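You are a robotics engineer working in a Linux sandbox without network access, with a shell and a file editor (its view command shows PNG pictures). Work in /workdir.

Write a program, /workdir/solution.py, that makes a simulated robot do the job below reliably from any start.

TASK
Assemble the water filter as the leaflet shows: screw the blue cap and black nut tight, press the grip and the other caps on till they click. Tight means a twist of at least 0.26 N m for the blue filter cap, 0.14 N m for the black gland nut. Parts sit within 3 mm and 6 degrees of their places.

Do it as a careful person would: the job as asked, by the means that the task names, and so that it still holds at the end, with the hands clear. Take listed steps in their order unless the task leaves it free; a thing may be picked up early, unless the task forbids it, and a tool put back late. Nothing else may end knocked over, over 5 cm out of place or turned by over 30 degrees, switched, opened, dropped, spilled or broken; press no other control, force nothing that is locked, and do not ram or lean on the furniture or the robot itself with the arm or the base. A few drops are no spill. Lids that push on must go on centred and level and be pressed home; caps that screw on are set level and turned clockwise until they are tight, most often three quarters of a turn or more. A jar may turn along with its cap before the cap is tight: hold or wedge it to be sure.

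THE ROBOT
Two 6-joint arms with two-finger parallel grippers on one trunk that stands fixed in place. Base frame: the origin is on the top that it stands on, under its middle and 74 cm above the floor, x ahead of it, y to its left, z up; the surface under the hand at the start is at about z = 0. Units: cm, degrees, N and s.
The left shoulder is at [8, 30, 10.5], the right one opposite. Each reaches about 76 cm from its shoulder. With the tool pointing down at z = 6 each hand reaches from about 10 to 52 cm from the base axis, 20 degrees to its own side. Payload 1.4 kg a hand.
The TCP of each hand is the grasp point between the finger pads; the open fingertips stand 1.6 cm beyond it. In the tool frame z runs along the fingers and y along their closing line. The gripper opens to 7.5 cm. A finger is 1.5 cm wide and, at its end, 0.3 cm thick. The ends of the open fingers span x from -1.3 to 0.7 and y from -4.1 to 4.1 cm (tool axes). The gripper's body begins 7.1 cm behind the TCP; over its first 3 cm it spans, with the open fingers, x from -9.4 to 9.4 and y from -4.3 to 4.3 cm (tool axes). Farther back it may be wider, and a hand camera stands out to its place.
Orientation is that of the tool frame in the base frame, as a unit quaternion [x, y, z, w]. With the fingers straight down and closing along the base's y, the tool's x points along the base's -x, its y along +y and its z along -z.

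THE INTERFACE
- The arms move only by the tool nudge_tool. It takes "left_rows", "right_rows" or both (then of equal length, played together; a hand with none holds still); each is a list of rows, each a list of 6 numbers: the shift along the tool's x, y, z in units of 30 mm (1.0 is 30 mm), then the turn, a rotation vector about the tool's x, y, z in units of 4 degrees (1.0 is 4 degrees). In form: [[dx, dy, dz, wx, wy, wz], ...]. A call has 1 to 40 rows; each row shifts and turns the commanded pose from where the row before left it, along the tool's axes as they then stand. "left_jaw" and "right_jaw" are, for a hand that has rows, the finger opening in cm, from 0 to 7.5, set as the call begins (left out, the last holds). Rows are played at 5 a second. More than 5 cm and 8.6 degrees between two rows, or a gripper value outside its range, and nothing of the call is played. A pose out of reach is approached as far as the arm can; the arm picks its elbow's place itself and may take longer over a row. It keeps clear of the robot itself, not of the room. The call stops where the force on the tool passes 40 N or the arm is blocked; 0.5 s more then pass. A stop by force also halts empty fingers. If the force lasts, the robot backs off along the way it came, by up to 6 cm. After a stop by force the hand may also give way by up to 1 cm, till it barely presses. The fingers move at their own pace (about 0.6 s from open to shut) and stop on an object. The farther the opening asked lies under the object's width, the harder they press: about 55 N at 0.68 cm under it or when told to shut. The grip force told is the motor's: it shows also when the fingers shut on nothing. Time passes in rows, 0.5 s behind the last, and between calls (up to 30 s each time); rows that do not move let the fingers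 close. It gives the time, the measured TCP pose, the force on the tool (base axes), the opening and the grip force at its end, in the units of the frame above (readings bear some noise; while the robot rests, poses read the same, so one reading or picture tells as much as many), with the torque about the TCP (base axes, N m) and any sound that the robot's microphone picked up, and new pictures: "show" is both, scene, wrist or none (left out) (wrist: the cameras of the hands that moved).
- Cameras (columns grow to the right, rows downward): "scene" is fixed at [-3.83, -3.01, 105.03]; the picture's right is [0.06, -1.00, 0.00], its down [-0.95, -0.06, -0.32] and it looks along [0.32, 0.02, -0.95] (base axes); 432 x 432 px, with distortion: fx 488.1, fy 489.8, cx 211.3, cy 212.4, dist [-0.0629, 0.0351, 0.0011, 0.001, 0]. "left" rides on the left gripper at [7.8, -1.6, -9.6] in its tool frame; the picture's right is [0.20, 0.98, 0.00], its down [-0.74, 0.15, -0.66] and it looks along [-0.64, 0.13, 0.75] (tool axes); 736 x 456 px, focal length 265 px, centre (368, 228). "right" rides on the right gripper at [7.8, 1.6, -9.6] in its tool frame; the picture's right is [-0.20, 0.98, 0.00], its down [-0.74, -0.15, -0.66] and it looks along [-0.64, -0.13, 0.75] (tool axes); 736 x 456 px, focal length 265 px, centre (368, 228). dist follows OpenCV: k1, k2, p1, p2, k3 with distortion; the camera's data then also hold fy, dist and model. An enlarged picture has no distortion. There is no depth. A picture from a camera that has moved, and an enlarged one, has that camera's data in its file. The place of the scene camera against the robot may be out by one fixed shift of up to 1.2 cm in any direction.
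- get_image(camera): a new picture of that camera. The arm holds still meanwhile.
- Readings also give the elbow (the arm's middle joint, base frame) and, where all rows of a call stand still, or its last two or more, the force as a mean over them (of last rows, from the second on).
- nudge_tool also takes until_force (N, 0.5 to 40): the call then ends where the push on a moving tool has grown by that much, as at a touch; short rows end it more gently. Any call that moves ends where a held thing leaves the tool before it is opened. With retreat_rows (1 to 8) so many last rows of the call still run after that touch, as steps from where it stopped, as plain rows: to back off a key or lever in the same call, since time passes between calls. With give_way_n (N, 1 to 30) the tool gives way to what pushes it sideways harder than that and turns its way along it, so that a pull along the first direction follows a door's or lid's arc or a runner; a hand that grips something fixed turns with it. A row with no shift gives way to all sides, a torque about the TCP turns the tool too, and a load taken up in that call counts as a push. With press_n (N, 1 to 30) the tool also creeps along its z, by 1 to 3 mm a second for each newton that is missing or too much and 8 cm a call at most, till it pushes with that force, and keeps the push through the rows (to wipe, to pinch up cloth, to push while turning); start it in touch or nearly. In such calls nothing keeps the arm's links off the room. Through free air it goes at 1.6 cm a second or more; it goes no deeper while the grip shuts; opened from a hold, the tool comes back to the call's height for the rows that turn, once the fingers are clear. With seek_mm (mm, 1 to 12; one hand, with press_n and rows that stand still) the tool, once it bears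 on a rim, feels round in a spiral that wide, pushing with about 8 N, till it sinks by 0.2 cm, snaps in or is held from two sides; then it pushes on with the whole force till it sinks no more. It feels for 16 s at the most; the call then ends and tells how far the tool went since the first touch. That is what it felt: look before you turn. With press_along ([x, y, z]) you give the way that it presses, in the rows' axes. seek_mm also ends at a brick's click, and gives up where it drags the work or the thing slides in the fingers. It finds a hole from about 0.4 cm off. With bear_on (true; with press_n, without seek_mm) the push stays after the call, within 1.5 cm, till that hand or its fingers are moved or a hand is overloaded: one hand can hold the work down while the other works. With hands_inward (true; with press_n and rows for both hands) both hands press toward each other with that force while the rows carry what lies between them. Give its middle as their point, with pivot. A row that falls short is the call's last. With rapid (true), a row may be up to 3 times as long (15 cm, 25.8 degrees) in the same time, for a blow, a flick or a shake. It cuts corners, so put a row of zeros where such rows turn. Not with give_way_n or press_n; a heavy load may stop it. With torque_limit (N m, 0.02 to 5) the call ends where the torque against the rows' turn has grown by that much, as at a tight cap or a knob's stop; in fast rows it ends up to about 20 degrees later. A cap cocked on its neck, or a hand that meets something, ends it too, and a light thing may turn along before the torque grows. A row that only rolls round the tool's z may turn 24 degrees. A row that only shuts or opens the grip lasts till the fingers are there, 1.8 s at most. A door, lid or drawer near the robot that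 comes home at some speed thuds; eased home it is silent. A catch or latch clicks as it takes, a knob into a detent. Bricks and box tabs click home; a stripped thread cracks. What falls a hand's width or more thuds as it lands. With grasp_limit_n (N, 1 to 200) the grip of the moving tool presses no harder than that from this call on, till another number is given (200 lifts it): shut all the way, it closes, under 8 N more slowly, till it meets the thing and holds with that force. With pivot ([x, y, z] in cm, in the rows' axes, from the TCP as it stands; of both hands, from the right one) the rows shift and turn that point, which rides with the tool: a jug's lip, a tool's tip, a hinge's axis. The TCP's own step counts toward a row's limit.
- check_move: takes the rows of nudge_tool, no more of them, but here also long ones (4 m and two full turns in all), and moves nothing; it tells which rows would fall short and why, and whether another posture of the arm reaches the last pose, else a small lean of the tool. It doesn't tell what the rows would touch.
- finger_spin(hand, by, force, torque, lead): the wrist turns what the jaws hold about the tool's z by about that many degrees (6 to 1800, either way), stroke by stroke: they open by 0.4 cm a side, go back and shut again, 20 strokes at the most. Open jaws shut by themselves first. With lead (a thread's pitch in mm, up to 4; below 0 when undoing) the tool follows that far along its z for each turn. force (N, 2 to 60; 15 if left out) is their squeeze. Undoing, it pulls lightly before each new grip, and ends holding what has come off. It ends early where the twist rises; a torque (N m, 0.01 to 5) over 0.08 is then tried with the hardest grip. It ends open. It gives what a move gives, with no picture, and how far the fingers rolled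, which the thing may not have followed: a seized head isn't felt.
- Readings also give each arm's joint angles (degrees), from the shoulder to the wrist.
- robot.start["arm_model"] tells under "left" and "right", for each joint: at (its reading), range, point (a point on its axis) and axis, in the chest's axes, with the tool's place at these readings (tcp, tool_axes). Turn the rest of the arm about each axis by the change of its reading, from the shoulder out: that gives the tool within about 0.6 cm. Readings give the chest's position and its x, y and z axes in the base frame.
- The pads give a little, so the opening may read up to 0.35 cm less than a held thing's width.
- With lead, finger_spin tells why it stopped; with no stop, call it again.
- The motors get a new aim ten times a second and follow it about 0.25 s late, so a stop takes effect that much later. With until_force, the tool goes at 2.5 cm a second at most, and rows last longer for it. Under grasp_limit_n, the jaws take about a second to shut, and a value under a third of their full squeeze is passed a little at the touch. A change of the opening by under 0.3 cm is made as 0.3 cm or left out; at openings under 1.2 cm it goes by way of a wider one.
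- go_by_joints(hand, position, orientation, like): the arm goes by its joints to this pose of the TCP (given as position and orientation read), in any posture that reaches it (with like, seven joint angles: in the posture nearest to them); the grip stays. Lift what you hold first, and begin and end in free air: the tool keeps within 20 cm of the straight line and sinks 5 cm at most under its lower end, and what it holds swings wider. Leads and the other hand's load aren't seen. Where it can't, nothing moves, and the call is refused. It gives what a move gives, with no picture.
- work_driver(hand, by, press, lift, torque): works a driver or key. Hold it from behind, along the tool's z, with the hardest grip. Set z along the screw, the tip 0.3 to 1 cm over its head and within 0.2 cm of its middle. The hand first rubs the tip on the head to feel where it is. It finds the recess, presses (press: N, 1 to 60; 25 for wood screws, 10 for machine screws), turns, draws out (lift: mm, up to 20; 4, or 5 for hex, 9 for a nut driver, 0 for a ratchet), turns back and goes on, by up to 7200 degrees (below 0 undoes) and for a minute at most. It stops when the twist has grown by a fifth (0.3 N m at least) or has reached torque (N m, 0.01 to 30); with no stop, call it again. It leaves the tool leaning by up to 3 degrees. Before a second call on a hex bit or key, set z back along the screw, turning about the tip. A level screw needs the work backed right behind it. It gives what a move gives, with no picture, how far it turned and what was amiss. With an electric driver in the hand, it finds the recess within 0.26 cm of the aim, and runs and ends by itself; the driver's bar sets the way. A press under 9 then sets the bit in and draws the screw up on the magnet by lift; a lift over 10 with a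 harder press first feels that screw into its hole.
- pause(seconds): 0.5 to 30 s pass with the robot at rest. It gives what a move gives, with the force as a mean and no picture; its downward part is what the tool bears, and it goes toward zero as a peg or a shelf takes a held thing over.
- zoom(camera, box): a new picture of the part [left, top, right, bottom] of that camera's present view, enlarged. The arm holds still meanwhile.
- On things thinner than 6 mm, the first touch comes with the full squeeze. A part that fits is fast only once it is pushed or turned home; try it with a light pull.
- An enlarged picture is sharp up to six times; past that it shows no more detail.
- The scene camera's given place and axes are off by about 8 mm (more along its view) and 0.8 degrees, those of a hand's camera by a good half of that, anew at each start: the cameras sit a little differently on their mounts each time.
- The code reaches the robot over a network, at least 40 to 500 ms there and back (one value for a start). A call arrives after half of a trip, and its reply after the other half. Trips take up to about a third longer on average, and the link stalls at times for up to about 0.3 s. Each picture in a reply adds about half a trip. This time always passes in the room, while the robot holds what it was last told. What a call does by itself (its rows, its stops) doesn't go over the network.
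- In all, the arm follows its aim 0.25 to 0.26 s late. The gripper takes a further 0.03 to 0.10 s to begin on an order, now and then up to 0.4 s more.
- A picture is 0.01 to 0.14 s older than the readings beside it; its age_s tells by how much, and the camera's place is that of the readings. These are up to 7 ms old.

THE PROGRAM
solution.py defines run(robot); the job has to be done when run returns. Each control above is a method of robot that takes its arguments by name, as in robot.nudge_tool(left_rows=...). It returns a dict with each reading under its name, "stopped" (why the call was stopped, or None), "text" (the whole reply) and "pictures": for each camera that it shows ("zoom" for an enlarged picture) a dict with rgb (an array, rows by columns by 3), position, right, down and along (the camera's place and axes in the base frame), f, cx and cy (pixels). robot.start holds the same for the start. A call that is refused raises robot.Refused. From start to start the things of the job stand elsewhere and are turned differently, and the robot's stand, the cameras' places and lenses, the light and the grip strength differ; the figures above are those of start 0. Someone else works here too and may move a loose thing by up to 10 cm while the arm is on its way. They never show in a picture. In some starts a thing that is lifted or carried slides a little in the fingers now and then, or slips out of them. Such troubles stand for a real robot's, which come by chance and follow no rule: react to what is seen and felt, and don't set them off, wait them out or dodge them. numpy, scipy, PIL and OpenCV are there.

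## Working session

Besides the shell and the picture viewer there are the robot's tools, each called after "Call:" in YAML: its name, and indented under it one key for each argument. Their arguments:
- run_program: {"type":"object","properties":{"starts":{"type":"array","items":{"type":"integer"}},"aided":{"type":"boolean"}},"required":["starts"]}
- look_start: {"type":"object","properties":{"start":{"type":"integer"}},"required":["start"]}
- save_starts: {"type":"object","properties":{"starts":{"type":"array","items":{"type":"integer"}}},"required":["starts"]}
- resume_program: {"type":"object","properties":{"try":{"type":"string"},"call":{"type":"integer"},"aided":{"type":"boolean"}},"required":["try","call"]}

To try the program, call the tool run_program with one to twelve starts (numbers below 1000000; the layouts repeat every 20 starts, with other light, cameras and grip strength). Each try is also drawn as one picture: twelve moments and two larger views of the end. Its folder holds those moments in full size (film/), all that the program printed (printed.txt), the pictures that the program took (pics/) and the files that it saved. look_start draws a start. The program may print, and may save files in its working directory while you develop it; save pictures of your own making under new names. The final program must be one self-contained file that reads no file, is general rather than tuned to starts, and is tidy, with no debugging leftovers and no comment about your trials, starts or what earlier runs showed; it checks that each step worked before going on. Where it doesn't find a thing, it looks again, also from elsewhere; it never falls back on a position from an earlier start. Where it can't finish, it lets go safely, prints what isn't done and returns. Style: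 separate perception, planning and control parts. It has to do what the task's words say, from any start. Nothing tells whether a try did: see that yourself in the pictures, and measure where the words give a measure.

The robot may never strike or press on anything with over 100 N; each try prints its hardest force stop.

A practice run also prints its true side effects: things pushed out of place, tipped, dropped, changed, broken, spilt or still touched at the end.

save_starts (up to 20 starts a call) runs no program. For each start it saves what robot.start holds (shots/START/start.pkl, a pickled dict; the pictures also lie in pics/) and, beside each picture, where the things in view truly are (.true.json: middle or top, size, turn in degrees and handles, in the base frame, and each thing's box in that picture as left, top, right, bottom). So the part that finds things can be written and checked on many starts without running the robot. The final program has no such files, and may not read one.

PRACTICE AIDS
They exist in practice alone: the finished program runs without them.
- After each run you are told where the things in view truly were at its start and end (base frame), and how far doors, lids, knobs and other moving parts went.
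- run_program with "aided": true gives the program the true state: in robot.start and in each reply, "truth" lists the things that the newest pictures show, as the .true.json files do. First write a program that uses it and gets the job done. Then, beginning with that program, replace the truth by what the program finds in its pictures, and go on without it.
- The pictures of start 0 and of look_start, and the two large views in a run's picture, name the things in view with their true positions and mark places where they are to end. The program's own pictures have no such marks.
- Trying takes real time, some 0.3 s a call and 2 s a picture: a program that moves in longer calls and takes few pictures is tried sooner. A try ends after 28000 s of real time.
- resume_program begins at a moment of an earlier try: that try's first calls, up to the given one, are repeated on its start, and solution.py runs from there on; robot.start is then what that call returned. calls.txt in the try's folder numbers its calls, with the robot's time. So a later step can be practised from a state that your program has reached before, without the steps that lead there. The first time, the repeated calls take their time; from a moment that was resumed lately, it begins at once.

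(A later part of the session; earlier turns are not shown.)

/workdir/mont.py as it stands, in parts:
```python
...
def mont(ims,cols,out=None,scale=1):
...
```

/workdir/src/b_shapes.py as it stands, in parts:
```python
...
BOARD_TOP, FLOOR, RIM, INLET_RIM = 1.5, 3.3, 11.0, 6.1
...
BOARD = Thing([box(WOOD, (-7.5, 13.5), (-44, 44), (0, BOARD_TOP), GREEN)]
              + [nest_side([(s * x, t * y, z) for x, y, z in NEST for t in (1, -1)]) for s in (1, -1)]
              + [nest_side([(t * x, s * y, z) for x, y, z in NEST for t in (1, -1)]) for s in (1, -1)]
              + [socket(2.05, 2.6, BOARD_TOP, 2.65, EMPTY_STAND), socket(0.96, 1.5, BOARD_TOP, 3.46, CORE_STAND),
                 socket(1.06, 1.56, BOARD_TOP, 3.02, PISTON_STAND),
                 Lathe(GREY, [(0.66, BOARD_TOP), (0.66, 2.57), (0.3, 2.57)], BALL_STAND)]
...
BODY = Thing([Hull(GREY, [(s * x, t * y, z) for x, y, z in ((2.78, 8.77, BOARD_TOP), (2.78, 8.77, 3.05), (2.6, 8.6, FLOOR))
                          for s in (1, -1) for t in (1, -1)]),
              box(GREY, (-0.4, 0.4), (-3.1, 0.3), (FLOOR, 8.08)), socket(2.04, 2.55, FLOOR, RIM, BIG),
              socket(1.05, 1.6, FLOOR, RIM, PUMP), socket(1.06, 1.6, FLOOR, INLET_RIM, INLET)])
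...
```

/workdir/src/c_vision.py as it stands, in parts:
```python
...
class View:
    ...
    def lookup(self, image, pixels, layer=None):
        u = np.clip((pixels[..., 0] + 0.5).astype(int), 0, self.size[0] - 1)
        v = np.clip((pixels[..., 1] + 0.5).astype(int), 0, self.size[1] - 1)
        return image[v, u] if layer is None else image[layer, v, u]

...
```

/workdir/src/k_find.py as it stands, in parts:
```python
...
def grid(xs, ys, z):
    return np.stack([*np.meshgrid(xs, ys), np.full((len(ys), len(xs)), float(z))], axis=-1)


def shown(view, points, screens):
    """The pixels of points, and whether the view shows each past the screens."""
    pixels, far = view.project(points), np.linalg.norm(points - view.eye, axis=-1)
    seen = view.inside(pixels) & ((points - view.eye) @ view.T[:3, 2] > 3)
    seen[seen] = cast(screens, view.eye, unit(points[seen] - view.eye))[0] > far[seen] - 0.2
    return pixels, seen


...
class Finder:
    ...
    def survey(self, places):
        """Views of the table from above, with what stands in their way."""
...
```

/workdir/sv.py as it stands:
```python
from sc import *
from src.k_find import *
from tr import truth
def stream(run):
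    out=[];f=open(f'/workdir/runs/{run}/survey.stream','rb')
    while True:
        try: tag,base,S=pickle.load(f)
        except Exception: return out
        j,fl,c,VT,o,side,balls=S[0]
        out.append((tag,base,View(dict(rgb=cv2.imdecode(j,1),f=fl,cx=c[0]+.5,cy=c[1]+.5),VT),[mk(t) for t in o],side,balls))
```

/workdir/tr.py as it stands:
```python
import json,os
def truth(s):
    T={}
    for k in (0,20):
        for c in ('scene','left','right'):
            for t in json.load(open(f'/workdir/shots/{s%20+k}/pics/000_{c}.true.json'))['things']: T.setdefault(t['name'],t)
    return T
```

Call:
run_program:
  starts: [21,25,61,65,104,106,107,110,111,115,116,117]

```text
start 21: the program ran to its end; ended at 309 s after 185 calls; force stops 0; side effects: none; picture: runs/022_start21/film.png
truly, at the start (base frame, cm): cream ceramic cartridge middle [38.4, -14.5, 6.1], turned -30.0 degrees; black carbon core middle [42.8, -27.0, 6.4], turned -90.0 degrees; red gasket middle [30.8, -18.0, 2.6], turned -90.0 degrees; mesh strainer middle [23.0, 13.2, 1.9], turned 7.0 degrees; pump piston middle [42.8, 16.0, 7.1], turned -90.0 degrees; blue filter cap middle [20.8, -18.7, 3.1], turned 159.0 degrees; orange dust cap middle [46.8, -32.9, 2.5], turned 134.0 degrees; yellow inlet cap middle [28.6, 35.2, 3.6], turned 121.0 degrees; black gland nut middle [27.0, 27.8, 2.4], turned 47.0 degrees; red palm grip middle [46.2, 23.9, 2.7], turned -68.0 degrees; filter pump body middle [33.8, -1.0, 6.3], turned -90.0 degrees; water filter leaflet middle [60.6, -7.3, 13.3], turned -87.0 degrees; water filter board middle [36.8, -1.0, 1.8], turned -90.0 degrees; green hiking shorts middle [22.9, -69.3, 3.3], its own corners (two of the hem, then the upper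 outer ends) [[18.1, -68.3, 0.1], [18.7, -80.0, 0.1], [29.6, -81.4, 0.5], [32.2, -66.5, 0.3]], the middle of its top edge [25.0, -76.9, 0.1], 19% lying open
truly, at the end (base frame, cm): cream ceramic cartridge middle [38.4, -14.5, 6.1], turned -30.0 degrees; black carbon core middle [42.8, -27.0, 6.4], turned -90.0 degrees; red gasket middle [30.8, -18.0, 2.6], turned -90.0 degrees; mesh strainer middle [23.0, 13.2, 1.9], turned 7.0 degrees; pump piston middle [33.8, 0.7, 10.4], turned 133.0 degrees; blue filter cap middle [20.8, -18.7, 3.1], turned 159.0 degrees; orange dust cap middle [46.8, -32.9, 2.5], turned 134.0 degrees; yellow inlet cap middle [28.6, 35.2, 3.6], turned 120.0 degrees; black gland nut middle [33.8, 0.8, 10.9], turned 97.0 degrees; red palm grip middle [33.8, 0.7, 16.0], turned 162.0 degrees; filter pump body middle [33.8, -1.0, 6.3], turned -90.0 degrees; water filter board middle [36.8, -1.0, 1.8], turned -90.0 degrees; water filter leaflet middle [60.6, -7.3, 13.3], turned -87.0 degrees

start 25: the program ran to its end; ended at 298 s after 203 calls; force stops 0; side effects: none; picture: runs/022_start25/film.png
truly, at the start (base frame, cm): cream ceramic cartridge middle [46.4, -7.2, 6.1], turned 119.0 degrees; black carbon core middle [42.8, -42.0, 6.4], turned -90.0 degrees; red gasket middle [30.8, -33.0, 2.6], turned -90.0 degrees; mesh strainer middle [29.7, -3.4, 3.4], turned -162.0 degrees; steel valve ball middle [29.8, 0.0, 3.1], turned -90.0 degrees; pump piston middle [42.8, 1.0, 7.1], turned -90.0 degrees; blue filter cap middle [22.4, -22.2, 3.1], turned 30.0 degrees; orange dust cap middle [32.2, -57.2, 2.5], turned -136.0 degrees; yellow inlet cap middle [22.7, 1.7, 2.1], turned -17.0 degrees; black gland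 nut middle [46.4, 24.6, 2.4], turned -7.0 degrees; red palm grip middle [52.4, 10.4, 1.2], turned 160.0 degrees; filter pump body middle [33.8, -16.0, 6.3], turned -90.0 degrees; water filter board middle [36.8, -16.0, 1.8], turned -90.0 degrees; water filter leaflet middle [63.9, -15.8, 13.3], turned -93.0 degrees
truly, at the end (base frame, cm): cream ceramic cartridge middle [46.4, -7.2, 6.1], turned 119.0 degrees; black carbon core middle [42.8, -42.0, 6.4], turned -90.0 degrees; red gasket middle [30.8, -33.0, 2.6], turned -90.0 degrees; mesh strainer middle [29.7, -3.4, 3.4], turned -162.0 degrees; pump piston middle [33.9, -14.3, 10.4], turned -126.0 degrees; blue filter cap middle [22.4, -22.2, 3.1], turned 30.0 degrees; orange dust cap middle [32.2, -57.2, 2.5], turned -136.0 degrees; black gland nut middle [33.8, -14.3, 10.9], turned 22.0 degrees; red palm grip middle [34.0, -14.3, 16.1], turned 79.0 degrees; filter pump body middle [33.8, -16.1, 6.3], turned -90.0 degrees; water filter board middle [36.8, -16.0, 1.8], turned -90.0 degrees; water filter leaflet middle [63.9, -15.8, 13.3], turned -93.0 degrees

start 61: the program crashed; ended at 26 s after 17 calls; force stops 0; side effects: none; picture: runs/022_start61/film.png
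truly, at the start (base frame, cm): cream ceramic cartridge middle [38.4, -14.5, 6.1], turned -30.0 degrees; black carbon core middle [42.8, -27.0, 6.4], turned -90.0 degrees; red gasket middle [30.8, -18.0, 2.6], turned -90.0 degrees; mesh strainer middle [23.0, 13.2, 1.9], turned 7.0 degrees; pump piston middle [42.8, 16.0, 7.1], turned -90.0 degrees; blue filter cap middle [20.8, -18.7, 3.1], turned 159.0 degrees; orange dust cap middle [46.8, -32.9, 2.5], turned 134.0 degrees; yellow inlet cap middle [28.6, 35.2, 3.6], turned 121.0 degrees; black gland nut middle [27.0, 27.8, 2.4], turned 47.0 degrees; red palm grip middle [46.2, 23.9, 2.7], turned -68.0 degrees; filter pump body middle [33.8, -1.0, 6.3], turned -90.0 degrees; water filter leaflet middle [60.6, -7.3, 13.3], turned -87.0 degrees; water filter board middle [36.8, -1.0, 1.8], turned -90.0 degrees; green hiking shorts middle [22.9, -69.3, 3.3], its own corners (two of the hem, then the upper outer ends) [[18.1, -68.3, 0.1], [18.7, -80.0, 0.1], [29.6, -81.4, 0.5], [32.2, -66.5, 0.3]], the middle of its top edge [25.0, -76.9, 0.1], 19% lying open
truly, at the end (base frame, cm): cream ceramic cartridge middle [38.4, -14.5, 6.1], turned -30.0 degrees; black carbon core middle [42.8, -27.0, 6.4], turned -90.0 degrees; red gasket middle [30.8, -18.0, 2.6], turned -90.0 degrees; pump piston middle [42.8, 16.0, 7.1], turned -90.0 degrees; blue filter cap middle [19.8, -9.0, 3.1], turned 159.0 degrees; yellow inlet cap middle [28.6, 35.2, 3.6], turned 121.0 degrees; black gland nut middle [27.0, 27.8, 2.4], turned 47.0 degrees; red palm grip middle [46.2, 23.9, 2.7], turned -68.0 degrees; filter pump body middle [33.8, -1.0, 6.3], turned -90.0 degrees; water filter board middle [36.8, -1.0, 1.8], turned -90.0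 degrees; water filter leaflet middle [60.6, -7.3, 13.3], turned -87.0 degrees; stove board middle [32.3, -1.0, -30.6], turned -90.0 degrees
Traceback (most recent call last):
  File "solution.py", line 1873, in run
    for k in ([7,8,9,10] if START<60 else [3,4]): SAVE(F,P[k].name); F.fit(P[k])
                                                                     ~~~~~^^^^^^
  File "solution.py", line 1671, in fit
    self.take(part, plan)
    ~~~~~~~~~^^^^^^^^^^^^
  File "solution.py", line 1471, in take
    self.reach_for(part, plan)
    ~~~~~~~~~~~~~~^^^^^^^^^^^^
  File "solution.py", line 1459, in reach_for
    raise Trouble(f"the {part.name} isn't where it was")
<run_path>.Trouble: the blue cap isn't where it was

start 65: the program ran to its end; ended at 235 s after 154 calls; force stops 0; side effects: none; picture: runs/022_start65/film.png
truly, at the start (base frame, cm): cream ceramic cartridge middle [46.4, -7.2, 6.1], turned 119.0 degrees; black carbon core middle [42.8, -42.0, 6.4], turned -90.0 degrees; red gasket middle [30.8, -33.0, 2.6], turned -90.0 degrees; mesh strainer middle [29.7, -3.4, 3.4], turned -162.0 degrees; pump piston middle [42.8, 1.0, 7.1], turned -90.0 degrees; blue filter cap middle [22.4, -22.2, 3.1], turned 30.0 degrees; orange dust cap middle [32.2, -57.2, 2.5], turned -136.0 degrees; yellow inlet cap middle [22.7, 1.7, 2.1], turned -17.0 degrees; black gland nut middle [46.4, 24.6, 2.4], turned -7.0 degrees; red palm grip middle [52.4, 10.4, 1.2], turned 160.0 degrees; filter pump body middle [33.8, -16.0, 6.3], turned -90.0 degrees; water filter board middle [36.8, -16.0, 1.8], turned -90.0 degrees; water filter leaflet middle [63.9, -15.8, 13.3], turned -93.0 degrees
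truly, at the end (base frame, cm): cream ceramic cartridge middle [46.4, -7.2, 6.1], turned 119.0 degrees; black carbon core middle [42.8, -42.0, 6.4], turned -90.0 degrees; red gasket middle [30.8, -33.0, 2.6], turned -90.0 degrees; mesh strainer middle [29.7, -3.4, 3.4], turned -162.0 degrees; pump piston middle [42.8, 1.0, 7.1], turned -90.0 degrees; blue filter cap middle [33.8, -21.6, 13.1], turned 51.0 degrees; orange dust cap middle [33.8, -21.6, 15.7], turned -175.0 degrees; yellow inlet cap middle [22.7, 1.7, 2.1], turned -17.0 degrees; black gland nut middle [46.4, 24.6, 2.4], turned -7.0 degrees; red palm grip middle [52.4, 10.4, 1.2], turned 160.0 degrees; filter pump body middle [33.8, -16.0, 6.3], turned -90.0 degrees; water filter board middle [36.8, -16.0, 1.8], turned -90.0 degrees; water filter leaflet middle [63.9, -15.8, 13.3], turned -93.0 degrees

start 104: the program ran to its end; ended at 38 s after 39 calls; force stops 0; side effects: none; picture: runs/022_start104/film.png
truly, at the start (base frame, cm): cream ceramic cartridge middle [44.9, -17.0, 6.1], turned -171.0 degrees; black carbon core middle [42.8, -37.0, 6.4], turned -90.0 degrees; red gasket middle [30.8, -28.0, 2.6], turned -90.0 degrees; mesh strainer middle [44.0, 19.4, 3.4], turned -132.0 degrees; pump piston middle [42.8, 6.0, 7.1], turned -90.0 degrees; blue filter cap middle [22.3, -40.8, 3.1], turned -31.0 degrees; orange dust cap middle [51.1, -36.8, 1.0], turned -16.0 degrees; yellow inlet cap middle [34.8, 28.1, 3.6], turned 122.0 degrees; black gland nut middle [25.3, -4.5, 1.9], turned 82.0 degrees; red palm grip middle [45.5, 32.3, 2.7], turned 96.0 degrees; filter pump body middle [33.8, -11.0, 6.3], turned -90.0 degrees; water filter board middle [36.8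, -11.0, 1.8], turned -90.0 degrees; water filter leaflet middle [61.2, -5.9, 13.3], turned -89.0 degrees
truly, at the end (base frame, cm): cream ceramic cartridge middle [44.9, -17.0, 6.1], turned -171.0 degrees; black carbon core middle [42.8, -37.0, 6.4], turned -90.0 degrees; red gasket middle [30.8, -28.0, 2.6], turned -90.0 degrees; mesh strainer middle [44.0, 19.4, 3.4], turned -132.0 degrees; steel valve ball middle [29.8, 5.0, 3.1], turned -90.0 degrees; pump piston middle [42.8, 6.0, 7.1], turned -90.0 degrees; blue filter cap middle [22.3, -40.8, 3.1], turned -31.0 degrees; orange dust cap middle [51.1, -36.8, 1.0], turned -16.0 degrees; yellow inlet cap middle [34.8, 28.1, 3.6], turned 122.0 degrees; black gland nut middle [25.3, -4.5, 1.9], turned 82.0 degrees; red palm grip middle [45.5, 32.3, 2.7], turned 96.0 degrees; filter pump body middle [33.8, -11.0, 6.3], turned -90.0 degrees; water filter board middle [36.8, -11.0, 1.8], turned -90.0 degrees; water filter leaflet middle [61.2, -5.9, 13.3], turned -89.0 degrees

start 106: the program ran to its end; ended at 49 s after 40 calls; force stops 0; side effects: none; picture: runs/022_start106/film.png
truly, at the start (base frame, cm): cream ceramic cartridge middle [50.2, -6.5, 4.6], turned 47.0 degrees; black carbon core middle [42.8, -37.0, 6.4], turned -90.0 degrees; red gasket middle [30.8, -28.0, 2.6], turned -90.0 degrees; mesh strainer middle [30.5, 30.4, 3.4], turned -125.0 degrees; steel valve ball middle [29.8, 5.0, 3.1], turned -90.0 degrees; pump piston middle [42.8, 6.0, 7.1], turned -90.0 degrees; blue filter cap middle [21.2, -22.2, 3.1], turned 114.0 degrees; orange dust cap middle [48.4, -44.6, 1.0], turned 77.0 degrees; yellow inlet cap middle [51.8, 17.7, 2.1], turned 53.0 degrees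; black gland nut middle [24.9, 2.4, 1.7], turned -170.0 degrees; red palm grip middle [41.5, 28.9, 2.7], turned 138.0 degrees; filter pump body middle [33.8, -11.0, 6.3], turned -90.0 degrees; water filter board middle [36.8, -11.0, 1.8], turned -90.0 degrees; water filter leaflet middle [64.3, -11.0, 13.3], turned -90.0 degrees
truly, at the end (base frame, cm): cream ceramic cartridge middle [50.2, -6.5, 4.6], turned 47.0 degrees; black carbon core middle [42.8, -37.0, 6.4], turned -90.0 degrees; red gasket middle [30.8, -28.0, 2.6], turned -90.0 degrees; mesh strainer middle [30.5, 30.4, 3.4], turned -125.0 degrees; steel valve ball middle [29.8, 5.0, 3.1], turned -90.0 degrees; blue filter cap middle [21.2, -22.2, 3.1], turned 114.0 degrees; orange dust cap middle [48.4, -44.6, 1.0], turned 77.0 degrees; yellow inlet cap middle [51.8, 17.7, 2.1], turned 53.0 degrees; black gland nut middle [24.9, 2.4, 1.7], turned -170.0 degrees; red palm grip middle [41.5, 28.9, 2.7], turned 138.0 degrees; filter pump body middle [33.8, -11.0, 6.3], turned -90.0 degrees; water filter board middle [36.8, -11.0, 1.8], turned -90.0 degrees; water filter leaflet middle [64.3, -11.0, 13.3], turned -90.0 degrees

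start 107: the program ran to its end; ended at 56 s after 48 calls; force stops 0; side effects: none; picture: runs/022_start107/film.png
truly, at the start (base frame, cm): cream ceramic cartridge middle [42.5, 0.6, 6.1], turned 24.0 degrees; black carbon core middle [42.8, -27.0, 6.4], turned -90.0 degrees; red gasket middle [30.8, -18.0, 2.6], turned -90.0 degrees; mesh strainer middle [38.8, 42.2, 3.4], turned -23.0 degrees; pump piston middle [42.8, 16.0, 7.1], turned -90.0 degrees; blue filter cap middle [20.5, -21.8, 3.1], turned -9.0 degrees; orange dust cap middle [48.3, -29.2, 1.0], turned 178.0 degrees; yellow inlet cap middle [53.6, 34.6, 1.6], turned -85.0 degrees; black gland nut middle [31.8, 37.6, 2.4], turned 30.0 degrees; red palm grip middle [45.2, 41.4, 2.7], turned 136.0 degrees; filter pump body middle [33.8, -1.0, 6.3], turned -90.0 degrees; water filter board middle [36.8, -1.0, 1.8], turned -90.0 degrees; water filter leaflet middle [58.5, 1.5, 13.3], turned -90.0 degrees; green hiking shorts middle [22.9, -69.3, 3.3], its own corners (two of the hem, then the upper outer ends) [[18.1, -68.3, 0.1], [18.7, -80.0, 0.1], [29.6, -81.4, 0.5], [32.2, -66.5, 0.3]], the middle of its top edge [25.0, -76.9, 0.1], 19% lying open
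truly, at the end (base frame, cm): cream ceramic cartridge middle [42.5, 0.6, 6.1], turned 24.0 degrees; black carbon core middle [42.8, -27.0, 6.4], turned -90.0 degrees; red gasket middle [30.8, -18.0, 2.6], turned -90.0 degrees; mesh strainer middle [38.8, 42.2, 3.4], turned -23.0 degrees; steel valve ball middle [29.8, 15.0, 3.1], turned -90.0 degrees; pump piston middle [42.8, 16.0, 7.1], turned -90.0 degrees; blue filter cap middle [20.5, -21.8, 3.1], turned -9.0 degrees; orange dust cap middle [48.3, -29.2, 1.0], turned 178.0 degrees; yellow inlet cap middle [53.6, 34.6, 1.6], turned -85.0 degrees; black gland nut middle [31.8, 37.6, 2.4], turned 30.0 degrees; red palm grip middle [45.2, 41.4, 2.7], turned 136.0 degrees; filter pump body middle [33.8, -1.0, 6.3], turned -90.0 degrees; water filter board middle [36.8, -1.0, 1.8], turned -90.0 degrees; water filter leaflet middle [58.5, 1.5, 13.3], turned -90.0 degrees

start 110: the program ran to its end; ended at 31 s after 41 calls; force stops 0; side effects: none; picture: runs/022_start110/film.png
truly, at the start (base frame, cm): cream ceramic cartridge middle [40.6, -10.3, 6.1], turned 2.0 degrees; black carbon core middle [37.8, -37.0, 6.4], turned -90.0 degrees; red gasket middle [25.8, -28.0, 2.6], turned -90.0 degrees; mesh strainer middle [29.3, 13.3, 3.4], turned -90.0 degrees; pump piston middle [37.8, 6.0, 7.1], turned -90.0 degrees; blue filter cap middle [18.5, -36.6, 3.8], turned -167.0 degrees; orange dust cap middle [47.3, -41.0, 1.0], turned -70.0 degrees; yellow inlet cap middle [22.3, 18.9, 3.6], turned -86.0 degrees; black gland nut middle [39.6, 32.2, 2.4], turned 68.0 degrees; red palm grip middle [41.4, 11.8, 2.7], turned -108.0 degrees; filter pump body middle [28.8, -11.0, 6.3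], turned -90.0 degrees; water filter board middle [31.8, -11.0, 1.8], turned -90.0 degrees; water filter leaflet middle [55.7, -9.8, 13.3], turned -91.0 degrees
truly, at the end (base frame, cm): cream ceramic cartridge middle [40.6, -10.3, 6.1], turned 2.0 degrees; black carbon core middle [37.8, -37.0, 6.4], turned -90.0 degrees; red gasket middle [25.8, -28.0, 2.6], turned -90.0 degrees; mesh strainer middle [29.3, 13.3, 3.4], turned -90.0 degrees; steel valve ball middle [24.8, 5.0, 3.1], turned -90.0 degrees; pump piston middle [37.8, 6.0, 7.1], turned -90.0 degrees; blue filter cap middle [18.5, -36.6, 3.8], turned -167.0 degrees; orange dust cap middle [47.3, -41.0, 1.0], turned -70.0 degrees; yellow inlet cap middle [22.3, 18.9, 3.6], turned -86.0 degrees; black gland nut middle [39.6, 32.2, 2.4], turned 68.0 degrees; red palm grip middle [41.4, 11.8, 2.7], turned -108.0 degrees; filter pump body middle [28.8, -11.0, 6.3], turned -90.0 degrees; water filter board middle [31.8, -11.0, 1.8], turned -90.0 degrees; water filter leaflet middle [55.7, -9.8, 13.3], turned -91.0 degrees

start 111: the program ran to its end; ended at 42 s after 36 calls; force stops 0; side effects: none; picture: runs/022_start111/film.png
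truly, at the start (base frame, cm): cream ceramic cartridge middle [43.7, 1.7, 6.1], turned -20.0 degrees; black carbon core middle [42.8, -32.0, 6.4], turned -90.0 degrees; red gasket middle [30.8, -23.0, 2.6], turned -90.0 degrees; mesh strainer middle [22.0, 2.6, 1.9], turned 49.0 degrees; pump piston middle [42.8, 11.0, 7.1], turned -90.0 degrees; blue filter cap middle [24.2, -10.9, 4.0], turned -63.0 degrees; orange dust cap middle [48.5, -29.5, 1.0], turned -105.0 degrees; yellow inlet cap middle [31.7, 44.4, 1.6], turned -138.0 degrees; black gland nut middle [45.2, 32.0, 2.4], turned 136.0 degrees; red palm grip middle [45.7, 17.5, 2.7], turned -152.0 degrees; filter pump body middle [33.8, -6.0, 6.3], turned -90.0 degrees; water filter board middle [36.8, -6.0, 1.8], turned -90.0 degrees; water filter leaflet middle [62.8, 1.7, 13.3], turned -96.0 degrees
truly, at the end (base frame, cm): cream ceramic cartridge middle [43.7, 1.7, 6.1], turned -20.0 degrees; black carbon core middle [42.8, -32.0, 6.4], turned -90.0 degrees; red gasket middle [30.8, -23.0, 2.6], turned -90.0 degrees; mesh strainer middle [22.0, 2.6, 1.9], turned 49.0 degrees; steel valve ball middle [29.8, 10.0, 3.1], turned -90.0 degrees; pump piston middle [42.8, 11.0, 7.1], turned -90.0 degrees; blue filter cap middle [24.2, -10.9, 4.0], turned -63.0 degrees; orange dust cap middle [48.5, -29.5, 1.0], turned -105.0 degrees; yellow inlet cap middle [31.7, 44.4, 1.6], turned -138.0 degrees; red palm grip middle [45.7, 17.5, 2.7], turned -152.0 degrees; filter pump body middle [33.8, -6.0, 6.3], turned -90.0 degrees; water filter board middle [36.8, -6.0, 1.8], turned -90.0 degrees; water filter leaflet middle [62.8, 1.7, 13.3], turned -96.0 degrees

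start 115: the program ran to its end; ended at 37 s after 39 calls; force stops 0; side effects: none; picture: runs/022_start115/film.png
truly, at the start (base frame, cm): cream ceramic cartridge middle [40.3, -24.3, 6.1], turned -73.0 degrees; black carbon core middle [42.8, -37.0, 6.4], turned -90.0 degrees; red gasket middle [30.8, -28.0, 2.6], turned -90.0 degrees; mesh strainer middle [28.7, 31.3, 3.4], turned -120.0 degrees; pump piston middle [42.8, 6.0, 7.1], turned -90.0 degrees; blue filter cap middle [16.5, -41.9, 2.7], turned 48.0 degrees; orange dust cap middle [34.6, -35.1, 2.5], turned -101.0 degrees; yellow inlet cap middle [34.1, 27.2, 3.6], turned -26.0 degrees; black gland nut middle [52.3, 13.9, 0.9], turned -23.0 degrees; red palm grip middle [44.2, 31.3, 2.7], turned -148.0 degrees; filter pump body middle [33.8, -11.0, 6.3], turned -90.0 degrees; water filter board middle [36.8, -11.0, 1.8], turned -90.0 degrees; water filter leaflet middle [62.7, -12.6, 13.3], turned -85.0 degrees
truly, at the end (base frame, cm): cream ceramic cartridge middle [40.3, -24.3, 6.1], turned -73.0 degrees; black carbon core middle [42.8, -37.0, 6.4], turned -90.0 degrees; red gasket middle [30.8, -28.0, 2.6], turned -90.0 degrees; mesh strainer middle [28.7, 31.3, 3.4], turned -120.0 degrees; steel valve ball middle [29.8, 5.0, 3.1], turned -90.0 degrees; pump piston middle [42.8, 6.0, 7.1], turned -90.0 degrees; blue filter cap middle [16.5, -41.9, 2.7], turned 48.0 degrees; orange dust cap middle [34.6, -35.1, 2.5], turned -101.0 degrees; yellow inlet cap middle [34.1, 27.2, 3.6], turned -26.0 degrees; black gland nut middle [52.3, 13.9, 0.9], turned -23.0 degrees; red palm grip middle [44.2, 31.3, 2.7], turned -148.0 degrees; filter pump body middle [33.8,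 -11.0, 6.3], turned -90.0 degrees; water filter board middle [36.8, -11.0, 1.8], turned -90.0 degrees; water filter leaflet middle [62.7, -12.6, 13.3], turned -85.0 degrees

start 116: the program ran to its end; ended at 47 s after 40 calls; force stops 0; side effects: none; picture: runs/022_start116/film.png
truly, at the start (base frame, cm): cream ceramic cartridge middle [38.4, -26.6, 6.1], turned 177.0 degrees; black carbon core middle [42.8, -37.0, 6.4], turned -90.0 degrees; red gasket middle [30.8, -28.0, 2.6], turned -90.0 degrees; mesh strainer middle [41.2, 29.3, 3.4], turned 41.0 degrees; steel valve ball middle [29.8, 5.0, 3.1], turned -90.0 degrees; pump piston middle [42.8, 6.0, 7.1], turned -90.0 degrees; blue filter cap middle [27.8, -36.2, 4.6], turned -90.0 degrees; orange dust cap middle [29.7, -51.3, 2.5], turned 57.0 degrees; yellow inlet cap middle [49.3, 12.0, 2.1], turned -162.0 degrees; black gland nut middle [24.8, 5.3, 1.7], turned 17.0 degrees; red palm grip middle [25.1, 23.7, 2.0], turned -154.0 degrees; filter pump body middle [33.8, -11.0, 6.3], turned -90.0 degrees; water filter board middle [36.8, -11.0, 1.8], turned -90.0 degrees; water filter leaflet middle [63.0, -14.0, 13.3], turned -87.0 degrees
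truly, at the end (base frame, cm): cream ceramic cartridge middle [38.4, -26.6, 6.1], turned 177.0 degrees; black carbon core middle [42.8, -37.0, 6.4], turned -90.0 degrees; red gasket middle [30.8, -28.0, 2.6], turned -90.0 degrees; mesh strainer middle [41.2, 29.3, 3.4], turned 41.0 degrees; steel valve ball middle [29.8, 5.0, 3.1], turned -90.0 degrees; pump piston middle [42.8, 6.0, 7.1], turned -90.0 degrees; blue filter cap middle [27.8, -36.2, 4.6], turned -90.0 degrees; orange dust cap middle [29.7, -51.3, 2.5], turned 57.0 degrees; yellow inlet cap middle [49.3, 12.0, 2.1], turned -162.0 degrees; black gland nut middle [24.8, 5.3, 1.7], turned 17.0 degrees; red palm grip middle [25.1, 23.7, 2.0], turned -154.0 degrees; filter pump body middle [33.8, -11.0, 6.3], turned -90.0 degrees; water filter board middle [36.8, -11.0, 1.8], turned -90.0 degrees; water filter leaflet middle [63.0, -14.0, 13.3], turned -87.0 degrees

start 117: the program ran to its end; ended at 32 s after 39 calls; force stops 0; side effects: none; picture: runs/022_start117/film.png
truly, at the start (base frame, cm): cream ceramic cartridge middle [50.7, -16.2, 4.6], turned -132.0 degrees; black carbon core middle [42.8, -37.0, 6.4], turned -90.0 degrees; red gasket middle [30.8, -28.0, 2.6], turned -90.0 degrees; mesh strainer middle [50.7, 25.6, 1.9], turned -11.0 degrees; steel valve ball middle [29.8, 5.0, 3.1], turned -90.0 degrees; pump piston middle [42.8, 6.0, 7.1], turned -90.0 degrees; blue filter cap middle [24.4, -39.5, 4.0], turned 86.0 degrees; orange dust cap middle [25.0, -45.6, 1.0], turned 14.0 degrees; yellow inlet cap middle [22.0, 11.5, 2.1], turned 54.0 degrees; black gland nut middle [32.3, 20.7, 2.4], turned 108.0 degrees; red palm grip middle [43.7, 32.3, 2.7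], turned 25.0 degrees; green hiking shorts middle [22.9, -79.3, 3.3], its own corners (two of the hem, then the upper outer ends) [[18.1, -78.3, 0.1], [18.7, -90.0, 0.1], [29.6, -91.4, 0.5], [32.2, -76.5, 0.3]], the middle of its top edge [25.0, -86.9, 0.1], 19% lying open; filter pump body middle [33.8, -11.0, 6.3], turned -90.0 degrees; water filter board middle [36.8, -11.0, 1.8], turned -90.0 degrees
truly, at the end (base frame, cm): cream ceramic cartridge middle [50.7, -16.2, 4.6], turned -132.0 degrees; black carbon core middle [42.8, -37.0, 6.4], turned -90.0 degrees; red gasket middle [30.8, -28.0, 2.6], turned -90.0 degrees; mesh strainer middle [50.7, 25.6, 1.9], turned -11.0 degrees; steel valve ball middle [29.8, 5.0, 3.1], turned -90.0 degrees; pump piston middle [42.8, 6.0, 7.1], turned -90.0 degrees; blue filter cap middle [24.4, -39.5, 4.0], turned 86.0 degrees; yellow inlet cap middle [22.0, 11.5, 2.1], turned 54.0 degrees; black gland nut middle [32.3, 20.7, 2.4], turned 108.0 degrees; red palm grip middle [43.7, 32.3, 2.7], turned 25.0 degrees; filter pump body middle [33.8, -11.0, 6.3], turned -90.0 degrees; water filter board middle [36.8, -11.0, 1.8], turned -90.0 degrees; water filter leaflet middle [61.4, -16.6, 13.3], turned -89.0 degrees
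```

```bash
cd /workdir; for r in 21 25 65; do echo == $r; grep -E 'stroke|turn |tighten|tight|press|seated|!|entered|lower|PLAN' runs/022_start$r/dbg.txt | cut -c1-150; done
```

```text
== 21
[13 15s] PLAN valve ball left 15.0
[26 39s] seated (array([0. , 1.8, 3.3]), array([0., 0., 0.]))
[26 39s] PLAN piston left 25.0
[48 68s] lower 10.3 short 0.11 None [ 0.  -2.2  1.4]
[50 68s] entered (array([ 0.03, -0.01,  0.13]), array([-0.12,  0.39,  0.  ]))
[52 74s] lower 4.8 short 0.11 None [ 0.8 -2.4  5. ]
[56 76s] seated (array([0.03, 1.79, 4.8 ]), array([-0.74,  0.58,  0.  ]))
[56 76s] PLAN black nut left 20.0
[79 114s] lower 14.25 short -0.07 None [ 2.6 -2.8  2.9]
[81 114s] entered (array([-0.02,  0.01, -0.04]), array([-0.33,  0.36,  0.  ]))
[91 125s] lower 10.6 short -0.03 None [-0.7  0.1  1.7]
[95 128s] seated (array([ 0.02,  1.84, 10.59]), array([-0.04,  0.16,  0.  ]))
[95 128s] strokes left 5.0 190.0
[103 150s]    turn 189.01 0.09 [1.3 0.1 4.2] False
[104 150s] stroke 189.01 189.01 0.0 3.78 [ 0.16  1.79 10.54]
[111 171s]    turn 189.17 0.07 [ 1.6 -1.9  4.8] False
[112 172s] stroke 188.96 377.97 0.0 3.78 [ 0.19  1.93 10.7 ]
[118 192s]    turn 188.82 0.02 [ 1.8 -2.9  3.9] False
[119 193s] stroke 188.5 566.47 0.0 3.76 [ 0.22  1.89 10.44]
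[124 211s]    turn 189.17 0.07 [0.4 1.5 0.2] False
[125 212s] stroke 188.95 755.42 0.0 3.78 [ 0.17  1.88 10.15]
[130 230s]    turn 188.81 0.09 [ 3.7 -4.1  2.8] False
[131 231s] stroke 188.48 943.89 0.0 3.78 [ 0.2   1.87 10.02]
[136 247s]   ! nudge_tool {'stopped': 'stopped in row 23 (left hand): the torque grew by the amount asked; the commanded pose is now the measured one'
[136 247s]    turn 128.09 -0.18 [-2.   4.1  0.6] True
[137 248s]    tighten 130.59 128.91 0.1 [-2.5  3.8  0.3] None
[138 249s]    tighten 133.09 130.85 0.2 [-2.9  4.6  0.4] None
[139 250s]    tighten 135.59 133.37 0.29 [ 3.5 -3.4  7.6] None
[140 250s]    tighten 138.09 135.56 0.28 [-2.9  3.3 -0.4] None
[141 251s]    tighten 140.59 137.26 0.51 [-2.7  3.8  2.2] None
[142 252s] stroke 136.86 1080.75 0.51 3.74 [-0.02  1.8  10.06]
[145 255s] tight (array([0.02, 1.8 , 9.96]), array([ 0.16,  0.55, -0.  ]))
[145 255s] PLAN red grip left 20.0
[171 296s] lower 15.3 short -0.14 None [ 3.6 -3.6  2.1]
[173 296s] entered (array([-0.05,  0.02, -0.18]), array([-0.15,  0.22,  0.  ]))
[174 299s] lower 14.85 short 0.07 None [ 2.5 -3.   5.1]
[175 300s] press 0.25 14.88 [ 1.7 -3.7  5.6] None
[176 301s] press 0.5 14.83 [ 2.5 -2.   7.8] None
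[177 302s] press 0.75 14.72 [-0.6 -1.2 10.7] None
[178 302s] press 1.0 14.65 [ 0.5 -0.9 12.4] None
[179 303s] press 1.25 14.57 [-0.7  0.9 15.6] None
[180 304s]   ! nudge_tool {'heard': 'snap'}
[180 304s] press 1.5 14.49 [-1.4  1.2 17.1] None
[185 308s] seated (array([ 0.01,  1.76, 14.84]), array([ 0.17, -0.3 ,  0.  ]))
== 25
[13 15s] PLAN valve ball right 10.0
[30 42s] seated (array([0. , 1.8, 3.3]), array([0., 0., 0.]))
[30 42s] PLAN piston right 30.0
[58 73s] lower 10.3 short -0.05 None [3.1 2.1 1.1]
[60 73s] entered (array([-0.07, -0.01, -0.02]), array([-0.16, -0.1 ,  0.  ]))
[62 78s] lower 4.8 short 0.13 None [ 2.2 -0.2  4.8]
[66 81s] seated (array([-0.04,  1.84,  4.82]), array([-0.13, -0.28,  0.  ]))
[66 81s] PLAN black nut left 45.0
[92 118s] lower 14.25 short -0.37 None [ 2.6 -3.5  1.5]
[94 118s] entered (array([-0.12,  0.13, -0.45]), array([ 0.72, -0.29,  0.  ]))
[107 131s] lower 10.6 short 0.14 None [ 0.8 -1.   1.4]
[111 133s] seated (array([ 0.06,  1.86, 10.61]), array([-0.22,  0.2 ,  0.  ]))
[111 133s] strokes right 5.0 190.0
[119 156s]    turn 189.41 0.06 [ 0.6 -0.5  6.3] False
[120 157s] stroke 189.42 189.42 0.0 3.79 [ 0.04  1.97 10.49]
[126 174s]    turn 189.24 0.05 [4.  0.4 7. ] False
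[127 175s] stroke 189.24 378.66 0.0 3.76 [ 0.05  1.76 10.4 ]
[133 193s]    turn 189.64 0.07 [2.8 1.3 5.6] False
[134 194s] stroke 189.64 568.3 0.0 3.74 [-0.01  1.78 10.41]
[139 210s]    turn 189.24 0.05 [ 2.3 -1.1  7.2] False
[140 211s] stroke 189.4 757.7 0.0 3.79 [ 0.01  1.73 10.22]
[146 229s]    turn 189.23 0.06 [2.  1.2 3.7] False
[147 230s] stroke 189.07 946.76 0.0 3.77 [-0.1   1.92 10.  ]
[152 245s]   ! nudge_tool {'stopped': 'stopped in row 23 (right hand): the torque grew by the amount asked; the commanded pose is now the measured on'
[152 245s]    turn 126.09 -0.15 [-2.5 -0.9  0.4] True
[153 246s]    tighten 128.59 127.04 0.22 [ 0.8 -0.4  4.9] None
[154 246s]    tighten 131.09 128.66 0.26 [-0.5 -1.1  3.9] None
[155 247s]    tighten 133.59 131.33 0.33 [4.2 0.7 7. ] None
[156 248s]    tighten 136.09 133.92 0.32 [-0.5 -0.5  4.7] None
[157 249s]    tighten 138.59 134.75 0.64 [3.7 1.4 5.4] None
[158 250s] stroke 134.27 1081.03 0.64 3.77 [0.04 1.74 9.97]
[161 252s] tight (array([ 0.03,  1.85, 10.06]), array([ 0.35,  0.28, -0.  ]))
[161 252s] PLAN red grip left 35.0
[187 286s] lower 15.3 short -0.12 None [ 2.3 -4.8  1.9]
[189 286s] entered (array([-0.03,  0.01, -0.09]), array([-0.34,  0.21,  0.  ]))
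[190 288s] lower 14.85 short 0.12 None [ 2.8 -5.5  3.8]
[191 289s] press 0.25 14.95 [ 4.  -5.   5.4] None
[192 289s] press 0.5 14.94 [ 2.4 -5.2  6.4] None
[193 290s] press 0.75 14.83 [ 1.  -4.3  7.4] None
[194 291s] press 1.0 14.78 [-0.2 -1.3  6.9] None
[195 292s] press 1.25 14.75 [ 0.8 -0.8  9. ] None
[196 293s] press 1.5 14.66 [ 0.8  0.3 11.7] None
[197 294s] press 1.75 14.55 [-2.9  5.5  8.8] None
[198 294s] press 2.0 14.51 [-2.   3.2 14.9] None
[203 298s] seated (array([ 0.13,  1.73, 14.95]), array([ 0.85,  0.33, -0.  ]))
== 65
[13 13s] PLAN blue cap right 20.0
[35 43s] lower 11.6 short 0.01 None [1.6 0.3 0.9]
[37 43s] entered (array([-0.08,  0.04, -0.01]), array([ 0.27, -0.28,  0.  ]))
[39 47s] lower 10.63 short 0.03 None [2.3 0.  3.9]
[43 49s] seated (array([-0.01, -5.61, 10.71]), array([ 0.41,  0.24, -0.  ]))
[43 49s] strokes right 10.0 150.0
[51 70s]    turn 148.76 0.07 [3.3 0.9 5.3] False
[52 71s] stroke 148.46 148.46 0.0 5.77 [-0.07 -5.6  10.52]
[58 86s]    turn 149.13 0.1 [2.7 0.1 4.3] False
[59 86s] stroke 148.94 297.4 0.0 5.73 [-0.02 -5.54 10.59]
[65 101s]    turn 149.22 0.06 [1.9 0.3 9.4] False
[66 102s] stroke 149.2 446.61 0.0 5.77 [ 0.1  -5.72 10.47]
[71 116s]    turn 149.12 0.08 [ 0.6 -1.   6.2] False
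[72 117s] stroke 148.97 595.57 0.0 5.73 [ 0.04 -5.6  10.43]
[78 132s]    turn 149.1 0.06 [3.4 1.  7.7] False
[79 133s] stroke 148.93 744.5 0.0 5.77 [ 0.06 -5.74 10.33]
[84 147s]    turn 149.21 0.09 [2.4 0.  4.5] False
[85 148s] stroke 149.18 893.69 0.0 5.77 [ 0.07 -5.69 10.28]
[91 164s]    turn 149.14 0.08 [ 0.6 -2.1  5.9] False
[92 165s] stroke 149.04 1042.72 0.0 5.69 [ 0.09 -5.68 10.09]
[97 176s]   ! nudge_tool {'stopped': 'stopped in row 6 (right hand): the torque grew by the amount asked; the commanded pose is now the measured one',
[97 176s]    turn 23.41 -0.03 [1.1 1.  0.8] True
[98 176s]    tighten 25.91 24.38 0.22 [-2.7 -0.6  2.3] None
[99 177s]    tighten 28.41 26.37 0.26 [-0.9  0.2  4.4] None
[100 178s]    tighten 30.91 28.6 0.31 [2.9 2.6 7.4] None
[101 179s]    tighten 33.41 30.72 0.37 [-1.1  0.4  5.8] None
[102 180s]    tighten 35.91 33.0 0.4 [-1.  -0.3  4.8] None
[103 180s]    tighten 38.41 35.41 0.41 [-2.6 -1.3  3.4] None
[104 181s] stroke 35.14 1077.86 0.41 5.77 [-0.04 -5.64 10.01]
[109 187s]   ! nudge_tool {'stopped': 'stopped in row 3 (right hand): the torque grew by the amount asked; the commanded pose is now the measured one'
[109 187s]    turn 1.39 -0.23 [2.8 0.9 1.9] True
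[110 188s]    tighten 3.89 2.29 0.15 [3.2 0.5 4.7] None
[111 189s]    tighten 6.39 3.36 0.35 [ 2.4 -0.8  4.4] None
[112 190s]    tighten 8.89 3.94 0.67 [-1.1 -2.7  0.3] None
[113 190s] stroke 3.11 1080.97 0.67 5.73 [-0.13 -5.73  9.97]
[116 193s] tight (array([ 0.01, -5.63, 10.13]), array([ 0.11,  0.02, -0.  ]))
[116 193s] PLAN orange cap right 20.0
[142 226s] lower 15.5 short -0.15 None [3.3 0.8 0.9]
[144 226s] entered (array([ 0.03, -0.06, -0.11]), array([-0.48,  0.48,  0.  ]))
[146 229s] lower 14.87 short -0.01 None [3.4 0.7 1.6]
[147 229s] press 0.25 14.68 [1.7 0.2 4. ] None
[148 230s] press 0.5 14.64 [0.8 0.2 8.2] None
[149 231s]   ! nudge_tool {'heard': 'snap'}
[149 231s] press 0.75 14.52 [ 0.8  0.2 13. ] None
[154 234s] seated (array([-0.02, -5.6 , 14.67]), array([ 0.37, -0.47,  0.  ]))
```

```bash
cd /workdir
cat > t13.py <<'E'
from sv import *
runs=sorted(r.split('/')[-1] for r in glob.glob('runs/02[12]_start1??'))
ims=[]
for r in runs:
    S=stream(r); out={}
    for tag,base,v,o,side,balls in S:
        if tag!='survey': continue
        pts=grid(np.arange(-6,13,1.),np.arange(-42,43,1.),BOARD_TOP).reshape(-1,3)
        px,seen=shown(v,pts,[BOARD,BODY]+o)
        if seen.sum()>50:
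            c=v.lookup(v.rgb,px[seen]).astype(float); out.setdefault(side,[]).append(np.r_[np.median(c/c[:,1:2],axis=0)[[0,2]],np.median(c[:,1])])
    print(r,{k:np.array(x).round(2).tolist() for k,x in out.items()})
    v=[s[2] for s in S if s[0]=='survey'][0]; ims+=[v.rgb[:,:,::-1],PAL[v.labels]]
mont(ims,4,'v/a.png',.55)
E
python t13.py
```

```text
021_start100 {'left': [[0.8, 1.0, 149.0], [0.8, 1.0, 142.0], [0.81, 1.0, 124.0]], 'right': [[0.84, 0.96, 146.0], [0.83, nan, 136.0], [0.84, 0.96, 167.0], [0.85, 0.96, 170.0]]}
021_start102 {'left': [[0.83, 0.95, 176.0], [0.82, 0.95, 147.5]], 'right': [[0.86, 0.93, 184.0], [0.86, 0.93, 158.0], [0.85, 0.93, 156.0], [0.85, 0.93, 155.0]]}
021_start103 {'left': [[0.85, 1.01, 122.0], [0.85, 1.01, 131.0], [0.86, 1.01, 152.5], [0.87, 1.02, 189.0]], 'right': [[0.85, 1.02, 156.0], [0.83, 1.02, 124.0], [0.83, 1.02, 127.0], [0.84, 1.02, 139.0]]}
022_start104 {'left': [[0.94, 0.88, 134.0], [0.94, 0.88, 158.0], [0.93, 0.87, 113.5], [0.93, 0.88, 122.0]], 'right': [[0.89, 0.89, 154.0], [0.89, 0.89, 149.0], [0.89, 0.89, 157.0], [0.89, 0.89, 141.0]]}
022_start106 {'left': [[0.8, 1.01, 140.0], [0.81, 1.01, 142.0], [0.8, 1.01, 125.0], [0.8, 1.01, 131.0]], 'right': [[0.86, 0.97, 150.0], [0.87, 0.97, 170.0], [0.86, 0.97, 168.0], [0.86, 0.97, 150.0]]}
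022_start107 {'left': [[0.91, 0.93, 115.0], [nan, nan, 167.0], [0.91, 0.94, 95.0], [0.92, 0.94, 148.0]], 'right': [[0.89, 0.94, 132.0], [0.89, 0.95, 167.0], [0.89, 0.95, 167.0], [0.89, 0.94, 129.0]]}
022_start110 {'left': [[0.83, 0.98, 129.0], [0.82, 0.97, 107.0], [0.83, 0.98, 124.0], [0.82, 0.98, 126.0]], 'right': [[0.83, 0.98, 133.0], [0.82, 0.97, 109.0], [0.83, 0.98, 148.0], [0.82, 0.98, 126.0]]}
022_start111 {'left': [[0.85, 1.02, 162.0], [nan, nan, 137.0], [0.84, 1.02, 135.0], [0.84, 1.02, 157.0]], 'right': [[0.84, 0.98, 119.0], [0.84, 0.98, 132.0], [0.85, 0.98, 148.0], [0.85, 0.98, 144.0]]}
022_start115 {'left': [[0.82, 0.95, 143.0], [0.82, 0.95, 140.0], [0.82, 0.94, 108.0], [0.82, 0.95, 135.0]], 'right': [[0.86, 0.91, 140.0], [0.87, 0.92, 160.0], [0.87, 0.92, 166.0], [0.88, 0.92, 163.0]]}
022_start116 {'left': [[0.84, 0.96, 169.0], [0.85, 0.96, 167.0], [0.85, 0.96, 155.0], [0.84, 0.96, 174.0]], 'right': [[0.89, 0.92, 126.0], [0.9, 0.92, 145.0], [0.9, 0.92, 158.0], [0.89, 0.92, 125.0]]}
022_start117 {'left': [[0.84, 0.95, 144.0], [0.85, 0.95, 162.0], [0.85, 0.95, 190.0], [nan, nan, 182.0]], 'right': [[0.87, 0.94, 150.0], [0.88, 0.94, 170.0], [0.87, 0.94, 171.0], [0.87, 0.94, 161.0]]}/workdir/t13.py:11: RuntimeWarning: divide by zero encountered in divide
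  c=v.lookup(v.rgb,px[seen]).astype(float); out.setdefault(side,[]).append(np.r_[np.median(c/c[:,1:2],axis=0)[[0,2]],np.median(c[:,1])])
/workdir/t13.py:11: RuntimeWarning: invalid value encountered in divide
  c=v.lookup(v.rgb,px[seen]).astype(float); out.setdefault(side,[]).append(np.r_[np.median(c/c[:,1:2],axis=0)[[0,2]],np.median(c[:,1])])
```

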